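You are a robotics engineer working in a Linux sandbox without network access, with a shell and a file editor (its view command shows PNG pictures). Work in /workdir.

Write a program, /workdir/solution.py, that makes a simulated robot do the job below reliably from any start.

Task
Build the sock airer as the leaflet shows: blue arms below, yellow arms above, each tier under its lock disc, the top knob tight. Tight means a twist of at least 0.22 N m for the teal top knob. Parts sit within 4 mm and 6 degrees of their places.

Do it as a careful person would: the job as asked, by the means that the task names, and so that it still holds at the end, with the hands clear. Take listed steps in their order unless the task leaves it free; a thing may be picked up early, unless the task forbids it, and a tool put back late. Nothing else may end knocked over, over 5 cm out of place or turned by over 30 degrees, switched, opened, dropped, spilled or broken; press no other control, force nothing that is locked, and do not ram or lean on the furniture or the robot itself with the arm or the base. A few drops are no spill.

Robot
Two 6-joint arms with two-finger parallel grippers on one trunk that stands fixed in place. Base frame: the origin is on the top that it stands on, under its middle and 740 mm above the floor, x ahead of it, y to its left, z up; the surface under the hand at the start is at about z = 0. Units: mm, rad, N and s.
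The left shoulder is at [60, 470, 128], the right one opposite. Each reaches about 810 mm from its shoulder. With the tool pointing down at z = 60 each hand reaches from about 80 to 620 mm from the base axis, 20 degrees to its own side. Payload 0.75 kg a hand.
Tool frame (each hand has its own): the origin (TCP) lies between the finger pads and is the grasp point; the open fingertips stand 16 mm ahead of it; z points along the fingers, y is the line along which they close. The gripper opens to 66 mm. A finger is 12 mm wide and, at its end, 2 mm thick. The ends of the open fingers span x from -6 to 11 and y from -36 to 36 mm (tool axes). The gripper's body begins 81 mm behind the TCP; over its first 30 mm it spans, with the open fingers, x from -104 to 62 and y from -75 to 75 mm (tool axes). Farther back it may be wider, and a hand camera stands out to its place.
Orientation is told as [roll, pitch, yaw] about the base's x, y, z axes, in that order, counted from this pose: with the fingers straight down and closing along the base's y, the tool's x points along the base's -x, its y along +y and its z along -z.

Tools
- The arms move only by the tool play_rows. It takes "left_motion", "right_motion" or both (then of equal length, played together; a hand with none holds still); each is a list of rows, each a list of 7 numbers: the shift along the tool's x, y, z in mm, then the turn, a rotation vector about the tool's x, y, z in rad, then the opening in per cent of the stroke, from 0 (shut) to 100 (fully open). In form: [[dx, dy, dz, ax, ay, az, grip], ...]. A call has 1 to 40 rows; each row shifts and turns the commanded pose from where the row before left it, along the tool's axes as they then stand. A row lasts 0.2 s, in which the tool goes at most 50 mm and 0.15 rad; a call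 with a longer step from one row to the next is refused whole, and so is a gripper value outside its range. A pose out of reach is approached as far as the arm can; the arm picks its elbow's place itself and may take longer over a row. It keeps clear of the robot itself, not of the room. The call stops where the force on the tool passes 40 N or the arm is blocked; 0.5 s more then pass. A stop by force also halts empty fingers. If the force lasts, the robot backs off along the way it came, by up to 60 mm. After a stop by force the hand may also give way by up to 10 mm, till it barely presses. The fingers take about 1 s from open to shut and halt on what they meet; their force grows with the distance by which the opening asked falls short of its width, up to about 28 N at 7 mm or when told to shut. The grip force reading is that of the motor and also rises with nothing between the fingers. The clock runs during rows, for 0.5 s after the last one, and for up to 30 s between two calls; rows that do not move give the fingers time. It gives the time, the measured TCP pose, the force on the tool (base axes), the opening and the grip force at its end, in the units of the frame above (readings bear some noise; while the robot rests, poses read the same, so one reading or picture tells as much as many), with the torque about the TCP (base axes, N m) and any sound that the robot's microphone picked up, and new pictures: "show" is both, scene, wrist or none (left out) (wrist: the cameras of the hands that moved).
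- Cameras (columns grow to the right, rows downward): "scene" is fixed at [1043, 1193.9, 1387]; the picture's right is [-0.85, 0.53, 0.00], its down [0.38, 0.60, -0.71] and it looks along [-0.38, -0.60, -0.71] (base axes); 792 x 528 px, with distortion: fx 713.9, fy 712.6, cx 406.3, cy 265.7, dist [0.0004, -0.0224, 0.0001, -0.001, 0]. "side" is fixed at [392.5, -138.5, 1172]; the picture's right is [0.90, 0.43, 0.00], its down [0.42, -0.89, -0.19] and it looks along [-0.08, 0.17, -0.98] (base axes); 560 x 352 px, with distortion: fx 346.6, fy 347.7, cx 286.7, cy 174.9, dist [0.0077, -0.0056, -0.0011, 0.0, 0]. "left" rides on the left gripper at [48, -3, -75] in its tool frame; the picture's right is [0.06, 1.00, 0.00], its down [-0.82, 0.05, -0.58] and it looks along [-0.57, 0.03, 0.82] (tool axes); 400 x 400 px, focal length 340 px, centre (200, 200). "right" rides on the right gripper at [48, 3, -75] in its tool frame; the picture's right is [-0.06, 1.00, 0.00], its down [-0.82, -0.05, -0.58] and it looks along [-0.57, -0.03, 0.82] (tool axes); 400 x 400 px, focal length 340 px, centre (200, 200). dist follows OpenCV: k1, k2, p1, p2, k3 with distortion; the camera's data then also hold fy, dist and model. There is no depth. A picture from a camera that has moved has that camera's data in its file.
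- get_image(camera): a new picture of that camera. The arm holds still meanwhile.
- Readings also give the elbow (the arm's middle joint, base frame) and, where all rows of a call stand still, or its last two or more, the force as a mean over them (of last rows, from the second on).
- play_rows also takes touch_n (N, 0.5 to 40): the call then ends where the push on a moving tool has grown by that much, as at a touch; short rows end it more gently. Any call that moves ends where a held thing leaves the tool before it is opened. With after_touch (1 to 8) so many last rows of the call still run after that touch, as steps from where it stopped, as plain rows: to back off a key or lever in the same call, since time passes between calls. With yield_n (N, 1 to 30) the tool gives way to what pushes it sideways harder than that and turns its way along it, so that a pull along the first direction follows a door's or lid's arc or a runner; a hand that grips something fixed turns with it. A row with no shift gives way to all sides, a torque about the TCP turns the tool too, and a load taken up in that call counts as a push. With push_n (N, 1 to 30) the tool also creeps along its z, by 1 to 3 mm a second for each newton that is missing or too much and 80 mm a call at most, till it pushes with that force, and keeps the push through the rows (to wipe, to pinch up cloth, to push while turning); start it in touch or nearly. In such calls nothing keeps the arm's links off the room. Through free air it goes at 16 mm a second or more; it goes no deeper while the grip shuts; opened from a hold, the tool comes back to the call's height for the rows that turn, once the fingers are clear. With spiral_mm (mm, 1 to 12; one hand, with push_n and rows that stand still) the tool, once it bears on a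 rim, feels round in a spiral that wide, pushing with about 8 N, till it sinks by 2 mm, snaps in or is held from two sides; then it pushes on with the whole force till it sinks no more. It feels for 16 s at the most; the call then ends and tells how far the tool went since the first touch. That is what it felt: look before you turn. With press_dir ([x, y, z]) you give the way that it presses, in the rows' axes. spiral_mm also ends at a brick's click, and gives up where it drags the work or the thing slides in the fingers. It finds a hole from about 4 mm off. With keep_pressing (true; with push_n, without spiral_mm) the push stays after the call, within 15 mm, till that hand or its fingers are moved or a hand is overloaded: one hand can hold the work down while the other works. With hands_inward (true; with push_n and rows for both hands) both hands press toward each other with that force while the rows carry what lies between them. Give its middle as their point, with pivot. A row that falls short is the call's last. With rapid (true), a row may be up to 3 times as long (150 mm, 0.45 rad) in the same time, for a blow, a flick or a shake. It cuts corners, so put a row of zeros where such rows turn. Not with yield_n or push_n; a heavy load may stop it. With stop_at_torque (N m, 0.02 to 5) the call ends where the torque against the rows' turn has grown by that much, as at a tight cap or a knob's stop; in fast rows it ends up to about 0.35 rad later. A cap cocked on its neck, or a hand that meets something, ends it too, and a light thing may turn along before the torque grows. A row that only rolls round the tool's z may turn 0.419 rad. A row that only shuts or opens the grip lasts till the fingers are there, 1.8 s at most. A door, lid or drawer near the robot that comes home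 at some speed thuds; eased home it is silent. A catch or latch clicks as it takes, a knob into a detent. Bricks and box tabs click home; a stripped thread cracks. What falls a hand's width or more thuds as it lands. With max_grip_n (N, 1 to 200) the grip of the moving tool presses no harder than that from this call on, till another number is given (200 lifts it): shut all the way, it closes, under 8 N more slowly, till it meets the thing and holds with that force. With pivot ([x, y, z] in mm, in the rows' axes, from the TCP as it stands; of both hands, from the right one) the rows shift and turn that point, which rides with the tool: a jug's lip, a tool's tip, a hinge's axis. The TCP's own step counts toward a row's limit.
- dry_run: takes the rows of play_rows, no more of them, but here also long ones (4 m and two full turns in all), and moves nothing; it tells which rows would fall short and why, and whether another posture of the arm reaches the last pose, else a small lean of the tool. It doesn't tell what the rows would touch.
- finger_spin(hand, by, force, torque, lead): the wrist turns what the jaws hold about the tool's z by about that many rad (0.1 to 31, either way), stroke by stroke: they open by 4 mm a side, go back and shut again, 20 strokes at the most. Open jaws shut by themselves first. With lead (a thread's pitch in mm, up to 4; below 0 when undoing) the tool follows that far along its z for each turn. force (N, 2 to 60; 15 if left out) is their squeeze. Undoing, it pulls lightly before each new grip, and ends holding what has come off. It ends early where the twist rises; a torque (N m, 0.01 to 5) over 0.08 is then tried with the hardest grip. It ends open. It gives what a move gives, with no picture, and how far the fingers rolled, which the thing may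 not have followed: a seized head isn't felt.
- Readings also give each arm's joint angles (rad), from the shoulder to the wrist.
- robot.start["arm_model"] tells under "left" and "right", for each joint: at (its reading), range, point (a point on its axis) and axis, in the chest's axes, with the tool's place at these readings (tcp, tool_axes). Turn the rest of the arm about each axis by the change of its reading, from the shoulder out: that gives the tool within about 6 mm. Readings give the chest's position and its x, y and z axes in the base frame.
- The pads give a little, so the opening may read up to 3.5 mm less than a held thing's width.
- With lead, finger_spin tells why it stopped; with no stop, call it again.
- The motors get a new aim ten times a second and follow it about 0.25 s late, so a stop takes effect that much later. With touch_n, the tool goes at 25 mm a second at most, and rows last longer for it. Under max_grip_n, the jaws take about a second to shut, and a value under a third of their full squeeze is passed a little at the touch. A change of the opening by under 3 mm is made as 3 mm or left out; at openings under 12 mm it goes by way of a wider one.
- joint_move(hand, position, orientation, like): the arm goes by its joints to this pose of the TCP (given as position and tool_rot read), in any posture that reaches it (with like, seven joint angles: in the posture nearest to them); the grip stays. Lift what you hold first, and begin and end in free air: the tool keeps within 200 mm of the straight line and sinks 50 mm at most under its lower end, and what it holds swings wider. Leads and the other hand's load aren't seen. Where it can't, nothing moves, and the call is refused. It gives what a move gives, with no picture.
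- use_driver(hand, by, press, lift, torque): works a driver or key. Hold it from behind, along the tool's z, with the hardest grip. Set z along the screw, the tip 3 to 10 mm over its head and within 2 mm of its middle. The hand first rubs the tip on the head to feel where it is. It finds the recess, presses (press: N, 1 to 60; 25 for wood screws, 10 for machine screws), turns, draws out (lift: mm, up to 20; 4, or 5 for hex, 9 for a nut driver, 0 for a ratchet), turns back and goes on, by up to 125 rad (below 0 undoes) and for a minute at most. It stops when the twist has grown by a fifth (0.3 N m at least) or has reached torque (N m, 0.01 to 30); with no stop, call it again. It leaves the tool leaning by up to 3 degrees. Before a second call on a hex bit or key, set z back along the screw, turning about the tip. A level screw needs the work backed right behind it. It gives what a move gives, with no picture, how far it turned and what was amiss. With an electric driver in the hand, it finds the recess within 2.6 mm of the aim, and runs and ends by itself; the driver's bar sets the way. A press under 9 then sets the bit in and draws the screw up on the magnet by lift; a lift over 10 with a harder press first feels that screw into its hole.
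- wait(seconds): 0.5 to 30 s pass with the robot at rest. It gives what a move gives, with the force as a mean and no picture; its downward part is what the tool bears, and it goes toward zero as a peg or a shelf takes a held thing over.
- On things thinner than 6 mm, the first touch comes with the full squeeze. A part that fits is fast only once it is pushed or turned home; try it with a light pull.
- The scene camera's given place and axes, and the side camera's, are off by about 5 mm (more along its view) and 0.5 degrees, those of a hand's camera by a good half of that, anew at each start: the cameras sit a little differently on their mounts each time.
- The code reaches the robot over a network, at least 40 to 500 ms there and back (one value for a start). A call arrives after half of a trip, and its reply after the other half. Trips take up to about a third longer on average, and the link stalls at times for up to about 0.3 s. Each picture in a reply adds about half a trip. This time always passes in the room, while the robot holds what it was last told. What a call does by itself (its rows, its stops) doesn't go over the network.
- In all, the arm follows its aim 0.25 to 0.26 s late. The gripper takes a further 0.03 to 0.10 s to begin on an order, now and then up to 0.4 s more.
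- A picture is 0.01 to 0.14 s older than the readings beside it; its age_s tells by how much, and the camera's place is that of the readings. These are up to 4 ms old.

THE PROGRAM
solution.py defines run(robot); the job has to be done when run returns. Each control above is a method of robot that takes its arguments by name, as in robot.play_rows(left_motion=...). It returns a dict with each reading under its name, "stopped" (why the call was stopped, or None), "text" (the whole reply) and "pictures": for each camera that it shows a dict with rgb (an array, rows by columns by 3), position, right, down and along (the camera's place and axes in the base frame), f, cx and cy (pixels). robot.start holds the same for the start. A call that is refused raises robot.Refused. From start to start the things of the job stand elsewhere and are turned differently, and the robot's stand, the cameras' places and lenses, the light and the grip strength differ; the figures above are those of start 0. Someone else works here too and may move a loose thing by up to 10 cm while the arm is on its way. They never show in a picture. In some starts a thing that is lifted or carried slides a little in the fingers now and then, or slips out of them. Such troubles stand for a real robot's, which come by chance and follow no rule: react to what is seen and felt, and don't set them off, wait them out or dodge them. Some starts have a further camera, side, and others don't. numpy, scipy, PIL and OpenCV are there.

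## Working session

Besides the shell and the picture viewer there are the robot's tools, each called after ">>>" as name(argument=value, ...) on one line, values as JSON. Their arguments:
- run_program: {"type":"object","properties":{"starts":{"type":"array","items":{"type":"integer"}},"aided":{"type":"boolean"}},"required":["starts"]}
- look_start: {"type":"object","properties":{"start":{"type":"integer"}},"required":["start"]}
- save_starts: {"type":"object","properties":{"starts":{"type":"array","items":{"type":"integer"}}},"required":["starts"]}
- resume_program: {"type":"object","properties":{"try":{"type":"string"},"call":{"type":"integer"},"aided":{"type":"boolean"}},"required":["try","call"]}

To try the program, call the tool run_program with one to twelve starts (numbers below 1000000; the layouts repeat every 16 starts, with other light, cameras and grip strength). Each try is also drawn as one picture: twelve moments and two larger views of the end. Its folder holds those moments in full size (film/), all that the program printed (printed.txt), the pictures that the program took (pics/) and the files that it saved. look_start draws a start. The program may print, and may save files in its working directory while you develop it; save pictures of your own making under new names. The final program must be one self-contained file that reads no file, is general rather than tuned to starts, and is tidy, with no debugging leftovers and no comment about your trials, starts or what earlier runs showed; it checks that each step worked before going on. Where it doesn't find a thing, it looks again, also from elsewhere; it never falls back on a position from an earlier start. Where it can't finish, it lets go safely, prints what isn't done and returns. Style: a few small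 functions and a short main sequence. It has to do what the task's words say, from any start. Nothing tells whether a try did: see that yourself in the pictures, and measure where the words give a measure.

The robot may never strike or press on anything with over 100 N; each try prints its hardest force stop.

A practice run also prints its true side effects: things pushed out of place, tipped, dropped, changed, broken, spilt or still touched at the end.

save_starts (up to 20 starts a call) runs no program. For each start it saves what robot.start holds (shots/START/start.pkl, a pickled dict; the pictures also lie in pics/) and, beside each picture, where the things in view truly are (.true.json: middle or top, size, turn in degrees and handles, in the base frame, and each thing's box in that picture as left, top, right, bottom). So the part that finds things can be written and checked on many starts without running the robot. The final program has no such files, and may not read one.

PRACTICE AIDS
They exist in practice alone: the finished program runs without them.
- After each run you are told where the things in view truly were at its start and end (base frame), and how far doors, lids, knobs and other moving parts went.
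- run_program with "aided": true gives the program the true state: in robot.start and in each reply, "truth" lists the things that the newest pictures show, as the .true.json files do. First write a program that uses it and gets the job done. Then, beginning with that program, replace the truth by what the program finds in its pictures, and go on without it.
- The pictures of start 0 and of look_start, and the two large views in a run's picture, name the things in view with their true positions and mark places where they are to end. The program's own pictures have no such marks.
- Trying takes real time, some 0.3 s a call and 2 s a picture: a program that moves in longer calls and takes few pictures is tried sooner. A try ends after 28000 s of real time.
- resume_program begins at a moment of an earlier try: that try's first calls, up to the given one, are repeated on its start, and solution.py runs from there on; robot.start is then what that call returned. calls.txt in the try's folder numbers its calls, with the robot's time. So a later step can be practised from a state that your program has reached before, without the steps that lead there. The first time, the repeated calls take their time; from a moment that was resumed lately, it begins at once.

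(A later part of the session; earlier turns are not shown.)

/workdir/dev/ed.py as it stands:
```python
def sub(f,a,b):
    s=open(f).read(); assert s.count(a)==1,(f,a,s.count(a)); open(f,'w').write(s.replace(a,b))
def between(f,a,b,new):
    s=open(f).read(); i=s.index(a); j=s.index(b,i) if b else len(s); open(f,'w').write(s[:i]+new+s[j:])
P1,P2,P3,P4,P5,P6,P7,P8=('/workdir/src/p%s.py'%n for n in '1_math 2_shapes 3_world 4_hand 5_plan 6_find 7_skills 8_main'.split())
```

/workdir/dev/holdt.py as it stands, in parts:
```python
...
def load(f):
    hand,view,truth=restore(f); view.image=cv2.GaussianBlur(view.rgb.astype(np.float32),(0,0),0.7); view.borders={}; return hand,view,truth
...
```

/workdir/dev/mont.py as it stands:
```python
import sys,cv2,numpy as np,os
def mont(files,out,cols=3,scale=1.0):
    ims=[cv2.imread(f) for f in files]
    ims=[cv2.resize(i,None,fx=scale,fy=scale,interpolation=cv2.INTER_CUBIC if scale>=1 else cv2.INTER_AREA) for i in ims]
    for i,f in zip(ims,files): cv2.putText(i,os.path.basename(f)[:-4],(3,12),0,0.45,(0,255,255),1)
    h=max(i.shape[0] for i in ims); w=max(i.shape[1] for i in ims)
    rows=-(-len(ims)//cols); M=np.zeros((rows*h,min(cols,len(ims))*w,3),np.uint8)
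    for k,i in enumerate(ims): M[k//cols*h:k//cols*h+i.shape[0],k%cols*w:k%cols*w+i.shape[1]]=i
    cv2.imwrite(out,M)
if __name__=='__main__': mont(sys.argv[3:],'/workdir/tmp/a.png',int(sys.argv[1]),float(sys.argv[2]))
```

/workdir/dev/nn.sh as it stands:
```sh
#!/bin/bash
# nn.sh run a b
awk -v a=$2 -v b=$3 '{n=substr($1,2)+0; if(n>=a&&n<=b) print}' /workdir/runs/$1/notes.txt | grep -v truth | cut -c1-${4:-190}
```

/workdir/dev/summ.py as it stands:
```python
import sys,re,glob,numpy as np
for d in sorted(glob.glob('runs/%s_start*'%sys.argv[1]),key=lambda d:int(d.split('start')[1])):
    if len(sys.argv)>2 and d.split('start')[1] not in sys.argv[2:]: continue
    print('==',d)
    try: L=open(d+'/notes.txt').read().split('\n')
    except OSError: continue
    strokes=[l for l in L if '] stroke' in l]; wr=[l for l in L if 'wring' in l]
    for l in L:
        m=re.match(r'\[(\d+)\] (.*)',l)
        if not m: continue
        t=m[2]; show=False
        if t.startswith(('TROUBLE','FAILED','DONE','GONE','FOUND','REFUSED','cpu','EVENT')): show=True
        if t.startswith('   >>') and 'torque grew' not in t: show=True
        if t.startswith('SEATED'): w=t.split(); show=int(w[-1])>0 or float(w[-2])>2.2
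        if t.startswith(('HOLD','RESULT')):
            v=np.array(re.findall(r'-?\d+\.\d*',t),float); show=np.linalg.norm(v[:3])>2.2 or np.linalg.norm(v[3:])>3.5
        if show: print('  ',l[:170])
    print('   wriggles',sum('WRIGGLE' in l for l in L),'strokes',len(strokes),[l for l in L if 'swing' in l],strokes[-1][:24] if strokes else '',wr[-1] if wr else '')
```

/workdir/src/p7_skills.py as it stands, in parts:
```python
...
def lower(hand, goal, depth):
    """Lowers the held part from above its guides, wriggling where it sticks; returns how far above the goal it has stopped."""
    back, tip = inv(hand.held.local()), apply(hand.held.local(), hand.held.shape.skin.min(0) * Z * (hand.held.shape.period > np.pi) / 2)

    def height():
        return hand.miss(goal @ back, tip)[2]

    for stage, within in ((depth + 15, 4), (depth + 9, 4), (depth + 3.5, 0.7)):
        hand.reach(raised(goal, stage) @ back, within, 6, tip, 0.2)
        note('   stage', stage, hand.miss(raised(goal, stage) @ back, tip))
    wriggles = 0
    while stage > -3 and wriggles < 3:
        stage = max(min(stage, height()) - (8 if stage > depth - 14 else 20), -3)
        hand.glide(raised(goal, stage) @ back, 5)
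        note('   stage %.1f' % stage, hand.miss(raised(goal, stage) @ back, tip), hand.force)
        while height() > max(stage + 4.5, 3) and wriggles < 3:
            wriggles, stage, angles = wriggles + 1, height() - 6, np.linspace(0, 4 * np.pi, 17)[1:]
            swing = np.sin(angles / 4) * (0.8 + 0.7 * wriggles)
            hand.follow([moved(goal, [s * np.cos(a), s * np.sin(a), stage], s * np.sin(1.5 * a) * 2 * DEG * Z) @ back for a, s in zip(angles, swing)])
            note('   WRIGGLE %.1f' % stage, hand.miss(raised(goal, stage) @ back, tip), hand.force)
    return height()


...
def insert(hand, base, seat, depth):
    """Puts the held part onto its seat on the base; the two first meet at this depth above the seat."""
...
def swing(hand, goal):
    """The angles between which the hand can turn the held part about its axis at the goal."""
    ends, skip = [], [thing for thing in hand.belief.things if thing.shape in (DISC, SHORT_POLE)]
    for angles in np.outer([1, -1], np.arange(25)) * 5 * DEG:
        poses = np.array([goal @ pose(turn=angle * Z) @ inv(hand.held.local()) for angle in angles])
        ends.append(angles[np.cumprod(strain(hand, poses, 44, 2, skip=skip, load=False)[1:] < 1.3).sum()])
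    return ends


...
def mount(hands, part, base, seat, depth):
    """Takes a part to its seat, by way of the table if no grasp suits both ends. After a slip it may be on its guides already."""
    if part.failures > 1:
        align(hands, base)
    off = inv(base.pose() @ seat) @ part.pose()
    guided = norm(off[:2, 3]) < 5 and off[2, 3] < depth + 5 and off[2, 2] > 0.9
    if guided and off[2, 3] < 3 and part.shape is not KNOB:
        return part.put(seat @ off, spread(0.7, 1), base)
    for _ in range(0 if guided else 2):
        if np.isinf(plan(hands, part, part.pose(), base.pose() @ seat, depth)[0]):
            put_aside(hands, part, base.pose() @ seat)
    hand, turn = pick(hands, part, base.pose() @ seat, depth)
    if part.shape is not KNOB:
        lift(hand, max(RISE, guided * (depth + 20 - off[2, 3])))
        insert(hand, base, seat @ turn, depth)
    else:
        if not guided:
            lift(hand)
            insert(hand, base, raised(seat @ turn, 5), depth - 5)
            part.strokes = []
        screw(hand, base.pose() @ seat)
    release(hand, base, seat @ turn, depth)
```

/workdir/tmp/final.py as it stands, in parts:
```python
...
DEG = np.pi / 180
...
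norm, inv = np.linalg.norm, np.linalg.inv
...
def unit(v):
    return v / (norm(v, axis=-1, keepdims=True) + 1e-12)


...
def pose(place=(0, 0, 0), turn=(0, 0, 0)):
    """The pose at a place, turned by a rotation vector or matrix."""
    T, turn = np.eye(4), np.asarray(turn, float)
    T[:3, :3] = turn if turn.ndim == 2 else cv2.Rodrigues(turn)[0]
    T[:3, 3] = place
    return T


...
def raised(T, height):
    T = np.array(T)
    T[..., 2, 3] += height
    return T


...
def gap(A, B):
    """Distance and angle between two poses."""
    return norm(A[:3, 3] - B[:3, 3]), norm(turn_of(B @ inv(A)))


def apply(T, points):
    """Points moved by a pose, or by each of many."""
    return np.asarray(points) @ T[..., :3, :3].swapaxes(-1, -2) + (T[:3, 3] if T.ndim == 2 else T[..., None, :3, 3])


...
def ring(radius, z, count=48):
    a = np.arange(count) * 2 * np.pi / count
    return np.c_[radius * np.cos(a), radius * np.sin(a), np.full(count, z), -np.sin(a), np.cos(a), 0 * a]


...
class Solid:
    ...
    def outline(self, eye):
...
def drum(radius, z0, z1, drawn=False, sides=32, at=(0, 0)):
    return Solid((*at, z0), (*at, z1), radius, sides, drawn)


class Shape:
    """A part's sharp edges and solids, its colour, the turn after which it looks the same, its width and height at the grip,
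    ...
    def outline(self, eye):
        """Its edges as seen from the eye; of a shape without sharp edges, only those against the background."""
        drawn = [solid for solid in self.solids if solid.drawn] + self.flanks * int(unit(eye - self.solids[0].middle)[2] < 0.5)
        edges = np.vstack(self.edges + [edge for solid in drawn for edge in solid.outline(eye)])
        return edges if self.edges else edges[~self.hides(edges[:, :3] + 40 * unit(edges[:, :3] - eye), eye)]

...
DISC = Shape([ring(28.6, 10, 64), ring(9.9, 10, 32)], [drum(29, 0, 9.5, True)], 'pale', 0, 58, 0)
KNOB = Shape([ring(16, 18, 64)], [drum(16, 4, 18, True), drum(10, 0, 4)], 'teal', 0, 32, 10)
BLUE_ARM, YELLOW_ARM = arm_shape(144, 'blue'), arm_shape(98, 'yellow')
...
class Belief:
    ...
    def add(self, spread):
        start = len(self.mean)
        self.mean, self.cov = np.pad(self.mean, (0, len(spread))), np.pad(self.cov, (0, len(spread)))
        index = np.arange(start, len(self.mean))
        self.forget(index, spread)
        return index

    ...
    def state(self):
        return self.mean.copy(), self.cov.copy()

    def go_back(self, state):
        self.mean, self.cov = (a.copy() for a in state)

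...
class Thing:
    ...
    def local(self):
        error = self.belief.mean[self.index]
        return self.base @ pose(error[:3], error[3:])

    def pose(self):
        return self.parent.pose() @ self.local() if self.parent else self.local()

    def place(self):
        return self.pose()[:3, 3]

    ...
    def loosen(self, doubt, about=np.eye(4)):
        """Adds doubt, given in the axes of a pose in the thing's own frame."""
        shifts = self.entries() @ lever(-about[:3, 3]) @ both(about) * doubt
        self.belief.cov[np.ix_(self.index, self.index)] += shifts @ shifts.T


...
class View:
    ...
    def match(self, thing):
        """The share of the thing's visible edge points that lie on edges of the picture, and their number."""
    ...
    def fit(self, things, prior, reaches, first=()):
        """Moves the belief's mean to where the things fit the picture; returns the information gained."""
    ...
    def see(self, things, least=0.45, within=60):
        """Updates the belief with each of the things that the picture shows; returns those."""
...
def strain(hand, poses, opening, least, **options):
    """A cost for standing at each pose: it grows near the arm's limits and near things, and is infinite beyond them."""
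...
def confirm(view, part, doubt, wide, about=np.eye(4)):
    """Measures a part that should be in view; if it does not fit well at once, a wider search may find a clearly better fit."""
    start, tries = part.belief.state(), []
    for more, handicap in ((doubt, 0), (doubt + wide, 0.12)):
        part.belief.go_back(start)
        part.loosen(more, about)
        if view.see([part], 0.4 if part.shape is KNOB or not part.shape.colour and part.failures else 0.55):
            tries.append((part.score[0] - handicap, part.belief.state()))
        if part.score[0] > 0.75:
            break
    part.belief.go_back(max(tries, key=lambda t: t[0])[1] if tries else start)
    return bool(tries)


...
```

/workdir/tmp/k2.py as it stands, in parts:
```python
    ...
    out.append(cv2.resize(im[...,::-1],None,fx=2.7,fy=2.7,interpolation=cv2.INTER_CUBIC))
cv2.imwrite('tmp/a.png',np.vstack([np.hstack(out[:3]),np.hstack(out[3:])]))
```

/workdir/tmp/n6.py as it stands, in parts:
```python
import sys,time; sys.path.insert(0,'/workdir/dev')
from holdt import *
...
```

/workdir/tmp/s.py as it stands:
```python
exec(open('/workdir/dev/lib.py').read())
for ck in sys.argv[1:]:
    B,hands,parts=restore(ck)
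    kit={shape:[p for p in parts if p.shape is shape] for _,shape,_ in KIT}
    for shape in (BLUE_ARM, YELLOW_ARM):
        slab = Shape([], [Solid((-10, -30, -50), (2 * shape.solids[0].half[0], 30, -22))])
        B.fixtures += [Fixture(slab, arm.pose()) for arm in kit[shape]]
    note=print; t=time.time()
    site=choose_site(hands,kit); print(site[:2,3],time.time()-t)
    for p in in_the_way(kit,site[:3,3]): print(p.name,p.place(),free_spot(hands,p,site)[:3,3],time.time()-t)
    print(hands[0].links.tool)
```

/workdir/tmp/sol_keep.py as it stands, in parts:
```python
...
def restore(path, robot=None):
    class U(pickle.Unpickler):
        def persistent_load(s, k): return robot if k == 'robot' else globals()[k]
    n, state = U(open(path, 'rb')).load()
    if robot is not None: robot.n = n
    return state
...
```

```bash
cd /workdir && cat > tmp/k3.py <<'E'
import sys; sys.path.insert(0,'/workdir/dev')
from holdt import *
ims=[]
for f in sorted(glob.glob('tmp/snap/*/knob*.pkl')):
    view,part,how,truth=restore(f)
    if not isinstance(part.parent,Hand): continue
    if not any(a in f for a in sys.argv[1:]): continue
    im=cv2.resize((255*(view.rgb/255.)**0.7).astype(np.uint8)[...,::-1],None,fx=2.6,fy=2.6,interpolation=cv2.INTER_CUBIC)
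    px=view.outline(part)[1]
    for u in px: cv2.circle(im,tuple(np.round(((u+0.5)*2.6-0.5)*16).astype(int)),20,(0,0,255),-1,cv2.LINE_AA,4)
    c=(px.mean(0)+0.5)*2.6; im=cv2.getRectSubPix(im,(440,440),tuple(map(float,c))); cv2.putText(im,f[9:-4],(3,15),0,0.5,(0,255,255),1); ims.append(im)
    print(f[9:],view.match(part),norm(part.place()-view.camera.place()).round(),part.parent.width)
while len(ims)%3: ims.append(0*ims[0])
cv2.imwrite('tmp/a.png',np.vstack([np.hstack(ims[i:i+3]) for i in range(0,len(ims),3)][:3]))
E
python tmp/k3.py 45/knob0676 39/knob0766 46/knob0663 48/knob0632 50/knob0657 43/knob0733 41/knob07 44/knob0647 030_start46/knob066; grep -E "PLAN knob|HOLD knob" runs/030_start41/notes.txt | head -12 | cut -c1-140
```

```text
030_start39/knob0766.pkl (np.float32(0.78561574), 44) 102.0 32.1
030_start41/knob0783.pkl (np.float32(0.5197528), 44) 109.0 33.0
030_start43/knob0733.pkl (np.float32(0.8372093), 43) 109.0 31.3
030_start44/knob0647.pkl (np.float32(0.8372093), 43) 116.0 32.8
030_start45/knob0676.pkl (np.float32(0.508606), 43) 103.0 33.0
030_start46/knob0663.pkl (np.float32(0.6923077), 39) 111.0 30.6
030_start46/knob0666.pkl (np.float32(0.825), 40) 113.0 30.6
030_start48/knob0632.pkl (np.float32(0.65659255), 44) 105.0 32.8
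[115] PLAN knob left 0.1910955377126276 [ 5.04 -0.   21.3 ] 10.000000000000197 [-0.98  0.    0.17]
[125] HOLD knob [-0.31  0.06 -0.23] [0.03 0.05 0.02]
[773] PLAN knob left 1.3863661619513987 [-3.29  0.88 21.89] 29.99999999999999 [-0.84  0.22 -0.5 ]
[783] HOLD knob [ 6.16 -0.26 -5.34] [ -0.06 -21.19   0.04]
[794] PLAN knob left 1.6558331207604995 [-3.29 -0.88 21.89] 29.99999999999999 [-0.84 -0.22 -0.5 ]
[803] HOLD knob [ 5.86 -0.23 -4.57] [  0.02 -21.48  -0.05]
[820] PLAN knob left 2.028941436922189 [ 3.4  -0.   21.89] 29.99999999999999 [ 0.87 -0.   -0.5 ]
[833] HOLD knob [-1.13  0.16  0.83] [-0.29 -4.68  0.49]
[836] HOLD knob [-0.38  0.01  0.71] [-0.02 -0.34  0.04]
[851] HOLD knob [-0.14  0.03  0.38] [-0.   -0.96  0.01]
[865] HOLD knob [-0.16  0.05  0.3 ] [ 0.03 -0.29 -0.03]
[878] HOLD knob [-0.09  0.04  0.2 ] [ 0.04 -0.28 -0.04]
```

View /workdir/tmp/a.png

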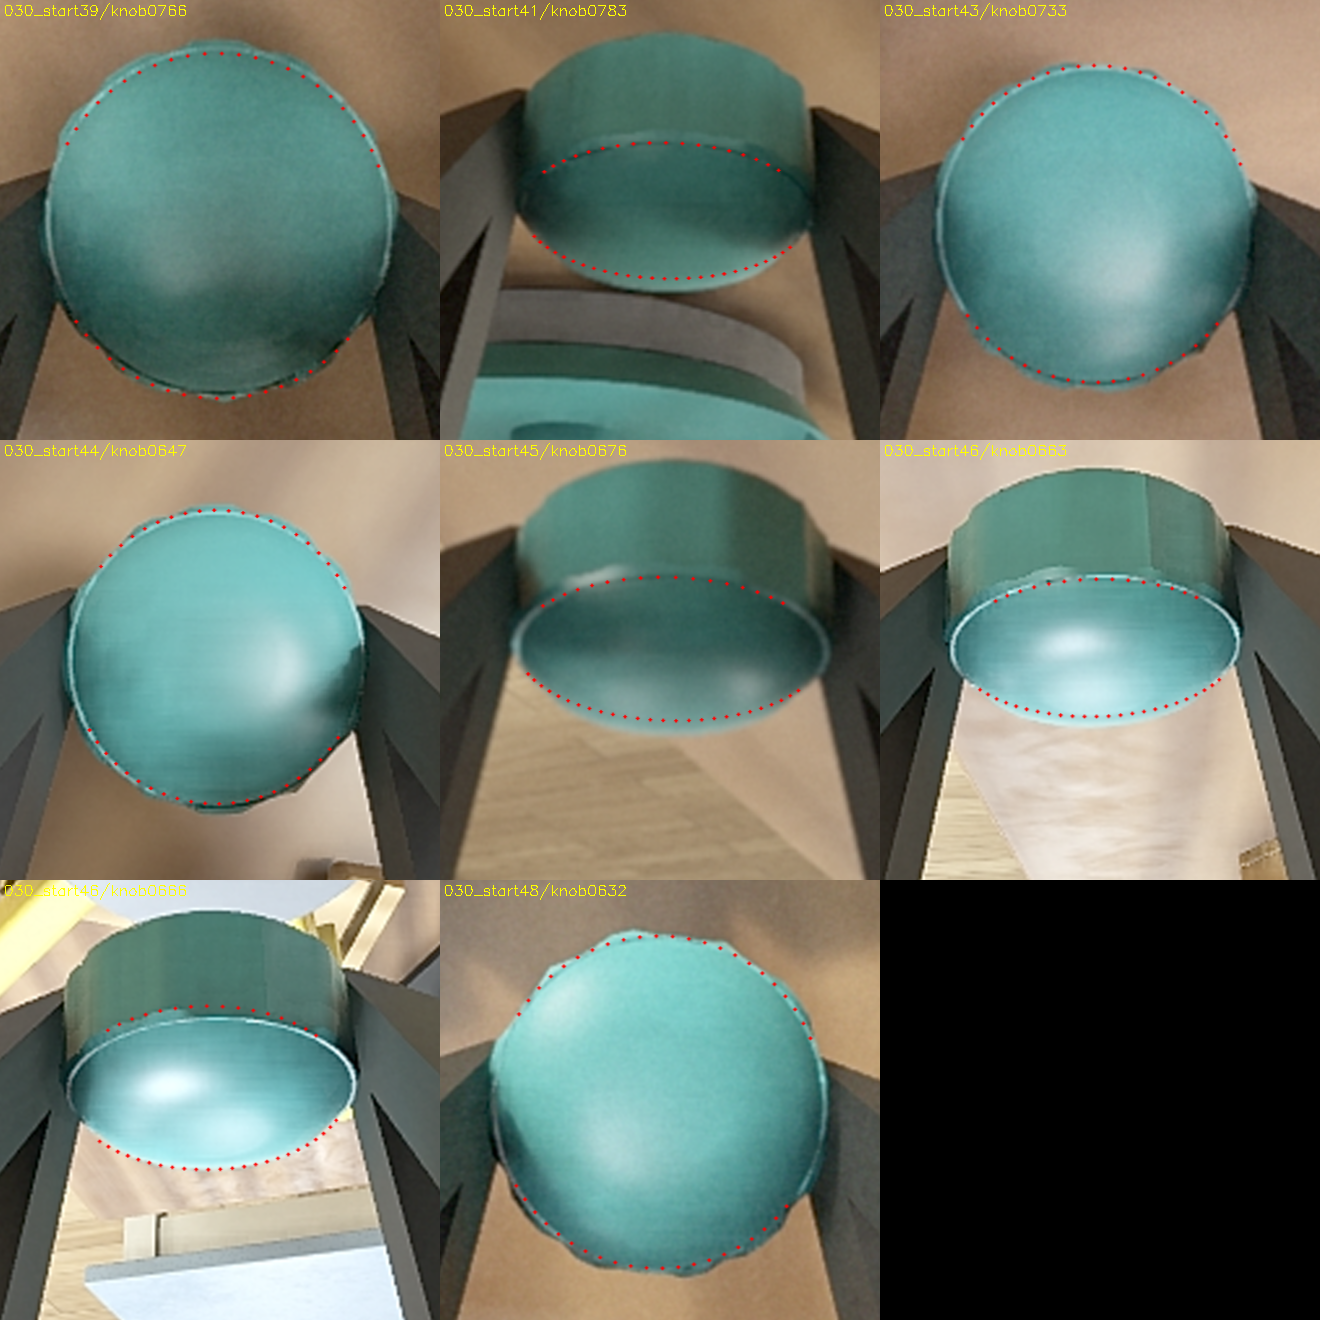

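```bash
cd /workdir && cat > tmp/k4.py <<'E'
import sys; sys.path.insert(0,'/workdir/dev')
from holdt import *
D=[]; seen=set()
for f in sorted(glob.glob('tmp/snap/*/knob*.pkl')):
    view,part,how,truth=restore(f); held=isinstance(part.parent,Hand)
    if held and f[:21] in seen: continue
    if held: seen.add(f[:21])
    side=abs(unit(apply(inv(part.pose()),view.camera.place()))[2])<0.8
    D.append((f,view,part,how,held,side,part.belief.state()))
def ev(shape):
    out=[]
    for f,view,part,how,held,side,st in D:
        if not held: continue
        part.belief.go_back(st); part.shape=shape; part.loosen(how[0],how[2]); was=part.local()
        view.fit([part],part.belief.mean.copy(),(3,2,2)); out.append((side,view.match(part)[0],gap(was,part.local())[0]))
    o=np.array(out); s=o[:,0]>0
    return 'axial %.2f min %.2f shift %.2f | side %.2f min %.2f shift %.2f'%(o[~s,1].mean(),o[~s,1].min(),o[~s,2].mean(),o[s,1].mean(),o[s,1].min(),o[s,2].mean())
if __name__=='__main__':
    print(len(D),sum(d[4] for d in D),sum(d[4] and d[5] for d in D))
    print('old',ev(KNOB))
    for r,z in itertools.product((16,16.3,16.6),(18,18.6,19.2)):
        print(r,z,ev(Shape([ring(r,z,64)],[drum(r,4,z,True),drum(10,0,4)],'teal',0,32,10)))
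    for zb in (0,1,2,3,4,5):
        print('bottom',zb,ev(Shape([ring(16.3,18.6,64),ring(16.3,zb,64)],[drum(16.3,zb,18.6,True)],'teal',0,32,10)))
E
python tmp/k4.py
```

```text
42 14 3
old axial 0.82 min 0.63 shift 0.17 | side 0.57 min 0.51 shift 0.12
16 18 axial 0.82 min 0.63 shift 0.17 | side 0.57 min 0.51 shift 0.12
16 18.6 axial 0.86 min 0.68 shift 0.17 | side 0.57 min 0.48 shift 0.29
16 19.2 axial 0.90 min 0.78 shift 0.23 | side 0.49 min 0.44 shift 0.14
16.3 18 axial 0.93 min 0.68 shift 0.20 | side 0.57 min 0.47 shift 0.19
16.3 18.6 axial 0.93 min 0.80 shift 0.22 | side 0.57 min 0.45 shift 0.13
16.3 19.2 axial 0.86 min 0.69 shift 0.24 | side 0.51 min 0.47 shift 0.10
16.6 18 axial 0.89 min 0.67 shift 0.21 | side 0.55 min 0.47 shift 0.14
16.6 18.6 axial 0.92 min 0.71 shift 0.28 | side 0.61 min 0.48 shift 0.14
16.6 19.2 axial 0.91 min 0.72 shift 0.36 | side 0.58 min 0.50 shift 0.18
bottom 0 axial 0.93 min 0.80 shift 0.21 | side 0.28 min 0.21 shift 0.08
bottom 1 axial 0.93 min 0.80 shift 0.22 | side 0.35 min 0.29 shift 0.14
bottom 2 axial 0.93 min 0.80 shift 0.22 | side 0.33 min 0.28 shift 0.17
bottom 3 axial 0.93 min 0.80 shift 0.22 | side 0.37 min 0.29 shift 0.21
bottom 4 axial 0.92 min 0.80 shift 0.22 | side 0.49 min 0.26 shift 0.49
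bottom 5 axial 0.92 min 0.80 shift 0.22 | side 0.62 min 0.50 shift 0.17
```

```bash
cd /workdir && cat > tmp/k5.py <<'E'
import sys; sys.path.insert(0,'/workdir/tmp')
from k4 import *
for (r,z),zb in itertools.product(((16.3,18.6),(16.2,19),(16.1,19.4)),(4.5,5,5.5,6)):
    print(r,z,zb,ev(Shape([ring(r,z,64),ring(16.4,zb,64)],[drum(16.3,zb,z,True),drum(10,0,zb)],'teal',0,32,10)))
for nm,shape in (('old',KNOB),('new',Shape([ring(16.2,19,64),ring(16.4,5,64)],[drum(16.3,5,19,True),drum(10,0,5)],'teal',0,32,10))):
    o=[]
    for f,view,part,how,held,side,st in D:
        if held: continue
        part.belief.go_back(st); part.shape=shape; part.loosen(how[0],how[2]); view.see([part],0.1); o.append(part.score[0])
    print(nm,np.round(o,2))
E
python tmp/k5.py; python - <<'E'
import json,glob
f=sorted(glob.glob('/workdir/shots/*/pics/*scene*.true.json'))[0]
d=json.load(open(f)); d=d if isinstance(d,list) else d.get('things',d)
print([t for t in d if 'knob' in t['name']][:1])
E
```

```text
16.3 18.6 4.5 axial 0.93 min 0.80 shift 0.22 | side 0.73 min 0.56 shift 0.71
16.3 18.6 5 axial 0.93 min 0.80 shift 0.22 | side 0.62 min 0.54 shift 0.26
16.3 18.6 5.5 axial 0.93 min 0.80 shift 0.22 | side 0.69 min 0.62 shift 0.38
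16.3 18.6 6 axial 0.92 min 0.80 shift 0.22 | side 0.64 min 0.57 shift 0.38
16.2 19 4.5 axial 0.93 min 0.82 shift 0.24 | side 0.65 min 0.59 shift 0.38
16.2 19 5 axial 0.93 min 0.82 shift 0.24 | side 0.72 min 0.61 shift 0.27
16.2 19 5.5 axial 0.93 min 0.82 shift 0.24 | side 0.69 min 0.54 shift 0.25
16.2 19 6 axial 0.93 min 0.82 shift 0.24 | side 0.59 min 0.56 shift 0.36
16.1 19.4 4.5 axial 0.93 min 0.82 shift 0.25 | side 0.62 min 0.60 shift 0.28
16.1 19.4 5 axial 0.93 min 0.82 shift 0.25 | side 0.63 min 0.59 shift 0.20
16.1 19.4 5.5 axial 0.93 min 0.82 shift 0.25 | side 0.66 min 0.62 shift 0.24
16.1 19.4 6 axial 0.93 min 0.82 shift 0.25 | side 0.56 min 0.35 shift 0.35
old [0.69 0.84 0.73 0.73 0.75 0.7  0.77 0.79 0.78 0.81 0.83 0.88 0.71 0.74 0.8  0.81 0.81 0.81 0.83 0.84 0.76 0.73 0.9  0.93 0.75 0.71 0.82 0.83]
new [1.   1.   0.97 1.   0.98 1.   0.96 0.95 0.98 1.   0.98 1.   0.92 1.   0.84 0.84 0.98 0.98 0.97 0.95 0.9  0.75 0.92 0.8  1.   0.98 0.99 0.98]
[]
```

```bash
cd /workdir && bash dev/nn.sh 030_start45 756 870 150 | grep -v "see \|reach [0-9]\|LOCATE\|stage\|WRIGGLE"; grep -E "PLAN knob|swing|GONE|FOUND" runs/030_start45/notes.txt | cut -c1-140 | tail -22
```

```text
[761] SEATED knob 2.8372440181089473 0
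[761] swing 70.0 -65.0
[763] stroke 122.94221823583452 None [0.46 1.43 8.1 ] [-1.   4.  -1.8] [-0.1  -0.03  0.05] 30.7
[766]    >> ['heard: thud']
[766] TROUBLE lost hold of the knob
[768] GONE knob [175.55  20.83 332.54]
[794] FOUND [ 254.52 -138.96    2.15] 1.3304362247548396
[800] PLAN knob right 2.0779992195664887 [-1.7  -2.95 21.89] 29.99999999999999 [-0.43 -0.75 -0.5 ]
[807] at grasp right t 2004.5 [ 256.66 -139.83   22.77] err [-0.16  0.15  0.41] [ 0.11 -0.31  0.12] F [0.3 0.6 0.5] T [-0.09  0.08  0.06] w 46.9
[809] lifted right t 2008.2 [ 258.17 -140.19   67.27]  F [ 0.3  0.3 -2.1] T [ 0.03 -0.05 -0.06] w 32.7
[810] HOLD knob [-0.27 -0.02  0.45] [-0.19 -1.28  0.33]
[810] peek [0. 0. 0.] 1.0
[813] HOLD knob [-3.37 -0.05  4.41] [ 0.21 -5.99 -0.34]
[824] peek [30. 50.  0.] 1.0
[826] HOLD knob [-0.2  -0.02  0.38] [ 0.07 -0.2  -0.12]
[839] peek [30. 50.  0.] 1.0
[841] HOLD knob [-0.21 -0.01  0.08] [ 0.01 -4.33 -0.01]
[861] SEATED knob -0.14396196188630483 2
[861] swing 5.0 -5.0
[862] TROUBLE the knob does not get tight
[864] GONE knob [177.18  25.13 331.78]
[107] FOUND [398.87  96.55   0.16] 0.45826533688130644
[665] PLAN knob left 1.3213169506495104 [-1.7  -2.95 21.89] 29.99999999999999 [-0.43 -0.75 -0.5 ]
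[738] PLAN knob left 1.438714952006232 [-2.95 -1.7  21.89] 29.99999999999999 [-0.75 -0.43 -0.5 ]
[761] swing 70.0 -65.0
[768] GONE knob [175.55  20.83 332.54]
[794] FOUND [ 254.52 -138.96    2.15] 1.3304362247548396
[800] PLAN knob right 2.0779992195664887 [-1.7  -2.95 21.89] 29.99999999999999 [-0.43 -0.75 -0.5 ]
[861] swing 5.0 -5.0
[864] GONE knob [177.18  25.13 331.78]
[874] FOUND [173.89  12.59 328.37] 14.97407877384973
[879] PLAN knob right 2.7503399405234106 [-0.88 -3.29 21.89] 29.99999999999999 [-0.22 -0.84 -0.5 ]
[906] PLAN knob right 3.1833281667194786 [-2.41 -2.41 21.89] 30.00000000000003 [-0.61 -0.61 -0.5 ]
[911] GONE knob [ 361.25 -158.53   -0.02]
[931] FOUND [ 442.95 -140.98   -0.43] 0.5493932659700783
[937] PLAN knob right 2.670499610643552 [-0.88 -3.29 21.89] 29.99999999999999 [-0.22 -0.84 -0.5 ]
[967] PLAN knob right 1.8803597242303347 [ 2.95 -1.7  21.89] 30.000000000000004 [ 0.75 -0.43 -0.5 ]
[995] PLAN knob right 3.8900927465691097 [ 0.88  3.29 21.89] 29.99999999999999 [ 0.22  0.84 -0.5 ]
[1025] PLAN knob right 1.6548685990436076 [ 2.41 -2.41 21.89] 29.99999999999999 [ 0.61 -0.61 -0.5 ]
[1102] swing 10.0 -10.0
[1105] GONE knob [178.99  27.44 327.73]
[1114] FOUND [174.76   5.35 336.06] 46.08532560911511
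[1119] PLAN knob left 4.667546422369906 [ 0.33 -1.24 22.3 ] 19.999999999999993 [ 0.24 -0.91 -0.34]
```

```bash
cd /workdir && python - <<'E'
import sys; sys.path.insert(0,'dev')
from ed import *
sub(P2,"KNOB = Shape([ring(16, 18, 64)], [drum(16, 4, 18, True), drum(10, 0, 4)], 'teal', 0, 32, 10)","KNOB = Shape([ring(16.2, 19, 64), ring(16.4, 5, 64)], [drum(16.3, 5, 19, True), drum(10, 0, 5)], 'teal', 0, 32, 10)")
sub(P6,"        if part.score[0] > 0.75:\n","        if part.score[0] > (0.5 if part.shape is KNOB and part.parent else 0.75):\n")
sub(P7,"insert(hand, base, raised(seat @ turn, 5), depth - 5)","insert(hand, base, raised(seat @ turn, 6), depth - 6)")
sub(P7,"s * np.sin(1.5 * a) * 2 * DEG * Z)","s * np.sin(1.5 * a) * twist * Z)")
sub(P7,"    wriggles = 0\n","    wriggles, twist = 0, 2 * DEG * (hand.held.shape.period > 0)\n")
sub(P7,"""        ends.append(angles[np.cumprod(strain(hand, poses, 44, 2, skip=skip, load=False)[1:] < 1.3).sum()])
""","""        cost = strain(hand, poses, 44, 2, skip=skip, load=False)
        ends.append(angles[np.cumprod(cost[1:] < max(1.3, cost[0] + 0.6)).sum()])
""")
E
python dev/summ.py 030 49 | cut -c1-170
```

```text
== runs/030_start49
   [153] HOLD long pole [0.25 0.01 2.4 ] [ 0.01 -0.04  0.12]
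   [205]    >> ['stopped in row 7 (right hand): the held thing left the tool; the commanded pose is now the measured one']
   [205] TROUBLE the blue arm has slipped out
   [207] GONE blue arm [ 193.46 -348.64   93.17]
   [227] FOUND [ 121.66 -346.25    5.26] 88.86913056421155
   [231] TROUBLE the blue arm is not where it was
   [233] GONE blue arm [ 121.66 -346.25    5.26]
   [246] FOUND [ 123.33 -346.4     6.71] 95.5544215332956
   [256] TROUBLE the blue arm is not where it was
   [258] GONE blue arm [ 123.34 -346.4     6.67]
   [272] FOUND [ 122.52 -346.35    5.5 ] 82.00651270265644
   [281] TROUBLE the blue arm is not where it was
   [283] GONE blue arm [ 122.52 -346.35    5.49]
   [296] FOUND [ 121.83 -346.17    6.65] 93.16877778203444
   [305] TROUBLE the blue arm is not where it was
   [307] GONE blue arm [ 121.83 -346.16    6.65]
   [321] FOUND [ 121.6  -346.41    5.74] 87.3148048545315
   [336] HOLD blue arm [-0.05  0.49 -9.14] [0.05 0.93 0.05]
   [354] HOLD blue arm [ 1.24 -0.24 -2.84] [  0.27 -13.95  -0.52]
   [367] TROUBLE the blue arm is not where it was
   [369] GONE blue arm [  69.6  -206.43   43.89]
   [391] FOUND [  36.11 -243.83    4.6 ] 92.77108927169226
   [630] HOLD short pole [0.64 0.09 2.68] [-0.29 -2.29 -0.35]
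   [630] TROUBLE lost hold of the short pole
   [632] GONE short pole [ 39.16 274.87  59.11]
   [639] FOUND [ 44.64 272.78  15.57] 0.5504438189510314
   [778] SEATED yellow arm 2.46393797011757 0
   [795] HOLD yellow arm [-6.68  0.21 -1.35] [ -0.39 -31.19  -1.65]
   [806]    >> ['stopped in row 10 (left hand): the force on the tool passed its limit at 40 N (the readings are from after the stop); the commanded pose is now the measu
   [806] TROUBLE the left hand met something
   [807] TROUBLE no place to put the yellow arm
   [808] TROUBLE no place to put the yellow arm
   [809]    >> ['heard: thud, thud']
   [810]    >> ['left hand out of reach, approached as far as the arm can: row 5 (row 5: the arm is stretched; short by 5.0 mm and 0.0 rad)']
   [810] GONE yellow arm [191.14  76.94 443.35]
   [832] FOUND [291.99 204.42   8.45] 84.21009849214606
   [858] TROUBLE the yellow arm is not where it was put
   [860] GONE yellow arm [324.39 480.23  44.  ]
   [873] FOUND [324.63 509.19  23.64] 27.748622420115503
   [881] TROUBLE the yellow arm is not where it was
   [883] GONE yellow arm [324.59 509.3   23.67]
   [906] FOUND [326.   517.09   7.41] 93.41629987232992
   [920]    >> ['stopped in row 3 (left hand): the held thing left the tool; the commanded pose is now the measured one']
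   [920] TROUBLE the yellow arm has slipped out
   [922] GONE yellow arm [328.3  519.37  31.7 ]
   [929] FOUND [317.18 516.14   5.81] 92.52651020311616
   [938] TROUBLE the yellow arm is not where it was
   [940] GONE yellow arm [317.14 516.2    5.87]
   [946] FOUND [316.97 516.01  10.15] 77.96152858586751
   [971] TROUBLE the yellow arm is not where it was put
   [973] GONE yellow arm [324.5  478.99  44.  ]
   [992] FOUND [340.65 506.76   6.9 ] 83.51614469120258
   [1000] TROUBLE the yellow arm is not where it was
   [1002] GONE yellow arm [340.63 506.77   6.86]
   [1022] FOUND [340.83 505.99   6.75] 85.46348039142008
   [1031] TROUBLE the yellow arm is not where it was
   [1031] FAILED gave up on the yellow arm
   [1032] cpu 672.9252958239999
   wriggles 0 strokes 0 []  
```

```bash
cd /workdir && bash dev/nn.sh 030_start49 779 810 160 | grep -v "reach [0-9]"; cd runs/030_start49; ls v078* v079* v080* | tr '\n' ' '; python ../../dev/mont.py 3 0.6 $(ls v078*_left.jpg v079*_left.jpg | tail -4) v0231_right.jpg v0256_right.jpg
```

```text
[781] see left yellow arm(0.93,89,2.7mm,0.8d) hub(0.65,63,2.5mm,0.3d) short pole(0.96,95,2.4mm,0.1d)
[781] RESULT yellow arm [ 0.55 -0.35  0.23] [-0.09 -0.15 -0.54]
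[781] CHECKPOINT
[781] PLAN yellow arm left 2.566896322180619 [13.99  0.   11.76] 40.00000000000001 [ 0.77 -0.    0.64]
[784] see left yellow arm(1.00,104,1.5mm,0.2d)
[787] see left yellow arm(1.00,90,0.1mm,0.1d)
[789] at grasp left t 2062.4 [402.9  307.18  62.31] err [-0.15 -0.03  0.56] [-0.05 -0.07  0.05] F [ 0.8 -0.6  2.1] T [0.07 0.08 0.07] w 23.7
[791] lifted left t 2065.8 [403.06 307.28 104.83]  F [ 0.9 -0.3 -1.3] T [-0.14 -0.08 -0.02] w 8.7
[792] see left yellow arm(1.00,50,0.1mm,0.1d)
[792] HOLD yellow arm [0.04 0.05 0.02] [-0.02  0.04  0.1 ]
[792] peek [20. 10.  0.] 0.5833333333333334
[795] see left !yellow arm(0.36,48,0.0mm,0.0d)
[795] see left yellow arm(0.62,105,11.0mm,31.2d)
[795] HOLD yellow arm [-6.68  0.21 -1.35] [ -0.39 -31.19  -1.65]
[795] see left hub(0.68,43,1.4mm,0.6d)
[795] see left hub(0.66,42,1.4mm,1.8d)
[795] see left short pole(0.72,55,0.6mm,0.1d)
[802]    stage 37 [-4.96  4.67 15.93]
[806]    >> ['stopped in row 10 (left hand): the force on the tool passed its limit at 40 N (the readings are from after the stop); the commanded pose is now th
[806] TROUBLE the left hand met something
[807] TROUBLE no place to put the yellow arm
[808] TROUBLE no place to put the yellow arm
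[809]    >> ['heard: thud, thud']
[810]    >> ['left hand out of reach, approached as far as the arm can: row 5 (row 5: the arm is stretched; short by 5.0 mm and 0.0 rad)']
[810] GONE yellow arm [191.14  76.94 443.35]
v0781_left.jpg v0784_left.jpg v0787_left.jpg v0792_left.jpg v0795_left.jpg ls: cannot access 'v080*': No such file or directory
```

View /workdir/tmp/a.png

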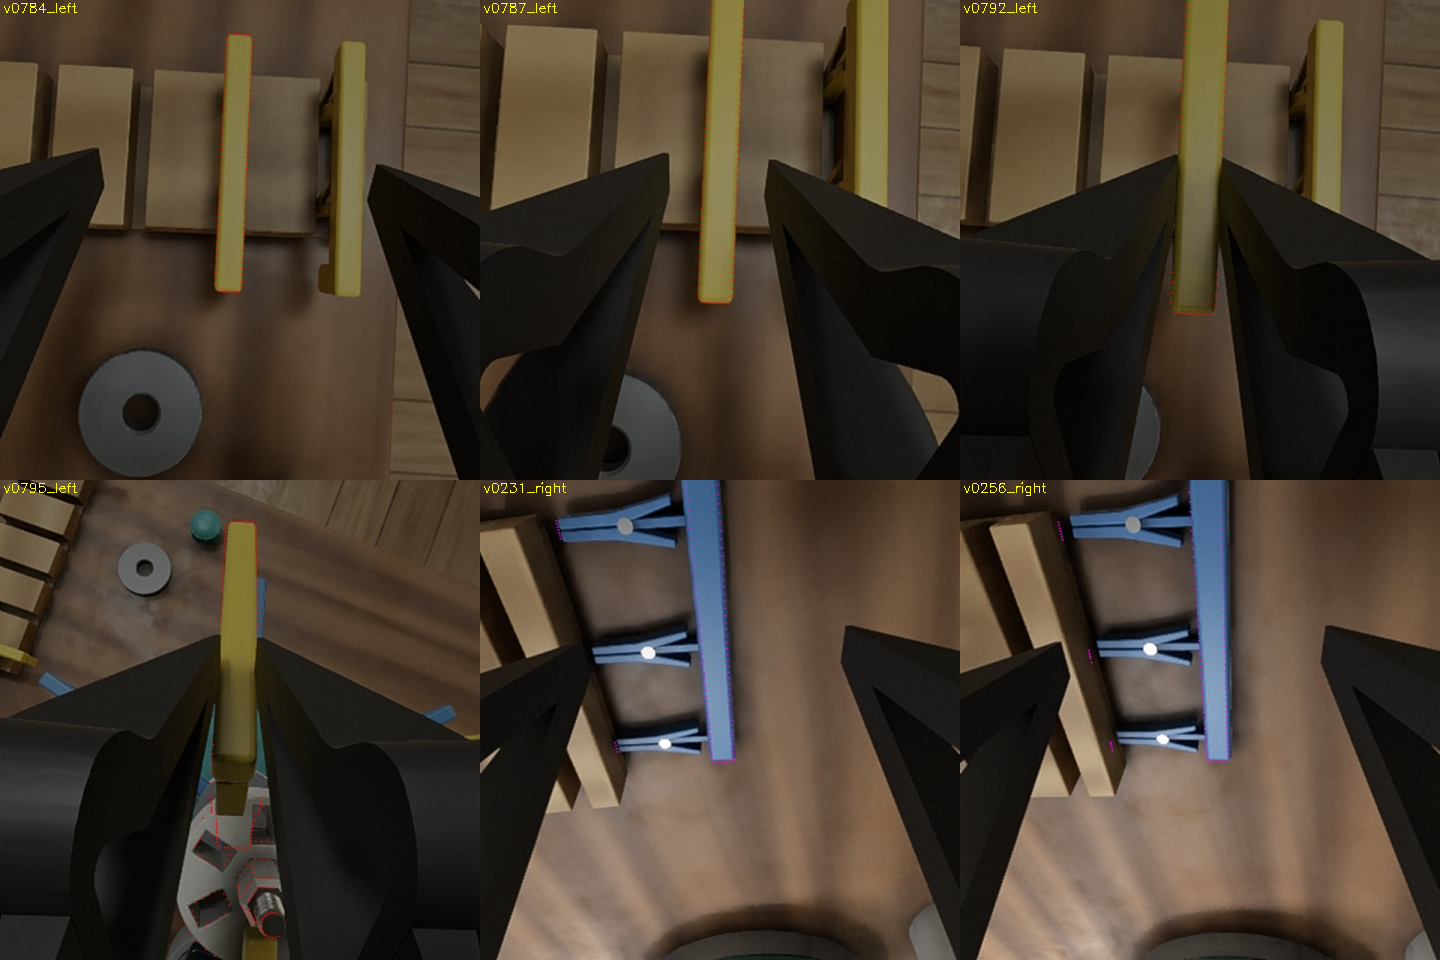

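```bash
cd /workdir && bash dev/nn.sh 030_start49 221 395 150 | grep -E "blue arm\(|PLAN|TROUBLE|FOUND|HOLD|set down" | sed -E 's/see (left|right) //' | grep -vE "(foot|dish|hub|pole|disc)\(" | cut -c1-130 | head -70; grep -A1 -E "^\[(227|321|391)\] FOUND" runs/030_start49/notes.txt | grep truth | grep -oE "\('long blue', \[[^]]*\], [-0-9.]+, [5-9][0-9.]+\)"
```

```text
[222] blue arm(0.86,145,2.5mm,2.5d)
[225] blue arm(0.93,82,0.8mm,0.1d) blue arm(1.00,34,0.9mm,0.1d) blue arm(0.85,88,0.8mm,0.1d)
[225] blue arm(0.74,143,0.7mm,2.0d)
[225] blue arm(0.80,145,1.4mm,2.7d)
[227] blue arm(0.80,152,0.7mm,1.7d)
[227] FOUND [ 121.66 -346.25    5.26] 88.86913056421155
[229] PLAN blue arm right 1.5066900909325815 [ 60.  -12.7   5. ] 90.0 [-1.  0.  0.]
[231] !blue arm(0.42,100,0.0mm,0.0d)
[231] !blue arm(0.44,100,0.0mm,0.0d)
[231] TROUBLE the blue arm is not where it was
[235] blue arm(1.00,69,0.7mm,0.1d) blue arm(1.00,43,0.8mm,0.1d) blue arm(0.93,59,0.7mm,0.1d)
[238] blue arm(1.00,62,0.3mm,0.1d) blue arm(1.00,56,0.3mm,0.1d) blue arm(1.00,62,0.3mm,0.0d) blue arm(1.00,50,0.3mm,0.1d) blue arm
[242] blue arm(0.96,47,0.3mm,0.1d) blue arm(0.97,30,0.4mm,0.1d) blue arm(0.90,61,0.4mm,0.0d)
[242] blue arm(0.77,154,0.9mm,3.2d)
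[244] blue arm(0.75,152,0.6mm,2.5d)
[244] blue arm(0.85,152,0.7mm,3.0d)
[246] blue arm(0.68,121,0.9mm,0.2d)
[246] blue arm(0.74,160,0.9mm,0.2d)
[246] FOUND [ 123.33 -346.4     6.71] 95.5544215332956
[253] PLAN blue arm right 2.154798733316234 [ 60.  -12.7   5. ] 90.0 [-1.  0.  0.]
[256] !blue arm(0.55,101,0.0mm,0.0d)
[256] !blue arm(0.49,106,0.0mm,0.0d)
[256] TROUBLE the blue arm is not where it was
[260] blue arm(0.99,68,0.3mm,0.1d) blue arm(1.00,45,0.3mm,0.1d) blue arm(0.95,57,0.3mm,0.1d)
[263] blue arm(1.00,61,0.9mm,0.1d) blue arm(1.00,57,1.0mm,0.1d) blue arm(0.98,57,0.9mm,0.1d) blue arm(0.98,50,1.0mm,0.1d) blue arm
[267] blue arm(0.92,87,0.7mm,0.1d) blue arm(0.79,63,0.6mm,0.1d) blue arm(0.89,100,0.7mm,0.1d)
[267] blue arm(0.94,88,5.7mm,3.8d)
[269] blue arm(0.80,152,4.2mm,3.0d)
[272] blue arm(0.70,153,1.3mm,4.7d)
[272] blue arm(0.85,153,1.6mm,7.2d)
[272] FOUND [ 122.52 -346.35    5.5 ] 82.00651270265644
[278] PLAN blue arm right 1.7345070848444766 [ 63.92 -12.42   5.  ] 90.0 [-0.94 -0.34  0.  ]
[281] !blue arm(0.53,143,0.0mm,0.0d)
[281] !blue arm(0.53,142,0.0mm,0.0d)
[281] TROUBLE the blue arm is not where it was
[285] blue arm(0.97,58,0.7mm,0.1d) blue arm(1.00,53,0.8mm,0.1d) blue arm(1.00,57,0.7mm,0.1d) blue arm(1.00,33,0.8mm,0.1d) blue arm
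[287] blue arm(1.00,63,0.5mm,0.1d) blue arm(1.00,54,0.5mm,0.1d) blue arm(1.00,61,0.5mm,0.1d) blue arm(1.00,53,0.5mm,0.1d) blue arm
[291] blue arm(0.94,34,0.8mm,0.1d) blue arm(1.00,40,0.7mm,0.1d)
[291] blue arm(0.70,167,1.0mm,6.1d)
[291] blue arm(0.85,169,4.3mm,11.9d)
[293] blue arm(0.92,86,3.8mm,2.3d)
[296] blue arm(0.97,72,0.5mm,0.1d) blue arm(0.96,44,0.6mm,0.1d) blue arm(0.97,61,0.6mm,0.1d) blue arm(0.94,81,0.5mm,0.1d)
[296] !blue arm(0.42,148,0.0mm,0.0d)
[296] blue arm(0.73,146,1.1mm,5.9d)
[296] FOUND [ 121.83 -346.17    6.65] 93.16877778203444
[302] PLAN blue arm right 2.032100415968609 [ 60.  -12.7   5. ] 90.0 [-1.  0.  0.]
[305] !blue arm(0.54,105,0.0mm,0.0d)
[305] !blue arm(0.54,105,0.0mm,0.0d)
[305] TROUBLE the blue arm is not where it was
[309] blue arm(1.00,65,0.4mm,0.0d) blue arm(0.97,40,0.5mm,0.0d) blue arm(0.97,60,0.4mm,0.0d)
[312] blue arm(1.00,61,0.9mm,0.1d) blue arm(1.00,51,1.0mm,0.1d) blue arm(1.00,58,0.9mm,0.1d) blue arm(1.00,49,1.1mm,0.1d) blue arm
[316] blue arm(0.89,151,2.5mm,1.7d)
[318] blue arm(0.77,145,1.3mm,0.9d)
[321] blue arm(0.92,79,0.2mm,0.0d) blue arm(1.00,32,0.3mm,0.0d) blue arm(0.88,97,0.2mm,0.1d)
[321] blue arm(0.73,147,1.5mm,1.4d)
[321] blue arm(0.82,149,1.6mm,2.5d)
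[321] FOUND [ 121.6  -346.41    5.74] 87.3148048545315
[327] PLAN blue arm right 2.0702685213874945 [ 60.  -12.7   5. ] 90.0 [-1.  0.  0.]
[329] !blue arm(0.40,102,0.0mm,0.0d)
[329] blue arm(0.61,103,1.2mm,0.4d)
[331] blue arm(0.60,103,0.4mm,0.1d)
[331] blue arm(0.62,102,0.6mm,0.4d)
[336] blue arm(0.58,80,0.9mm,0.2d)
[336] blue arm(0.74,79,10.1mm,0.9d)
[336] HOLD blue arm [-0.05  0.49 -9.14] [0.05 0.93 0.05]
[341] set down right t 1137.3 [  79.77 -144.2    18.1 ] err [-0.1   1.53  9.97] [ 0.71  0.2  -0.22] F [ 0.3 -5.5 25.3] T [-0.34 -0
[344] blue arm(0.58,95,1.1mm,0.8d)
[344] blue arm(0.57,96,1.2mm,0.9d)
[344] PLAN blue arm right 2.440149708839507 [  0.   -10.26  -4.99] 50.0 [-0.   -0.64 -0.77]
[347] blue arm(0.62,104,2.6mm,1.2d)
('long blue', [147.0, -284.0, 5.0], 79.0, 89)
('long blue', [147.0, -284.0, 5.0], 79.0, 89)
('long blue', [-5.0, -188.0, 5.0], 139.0, 89)
```

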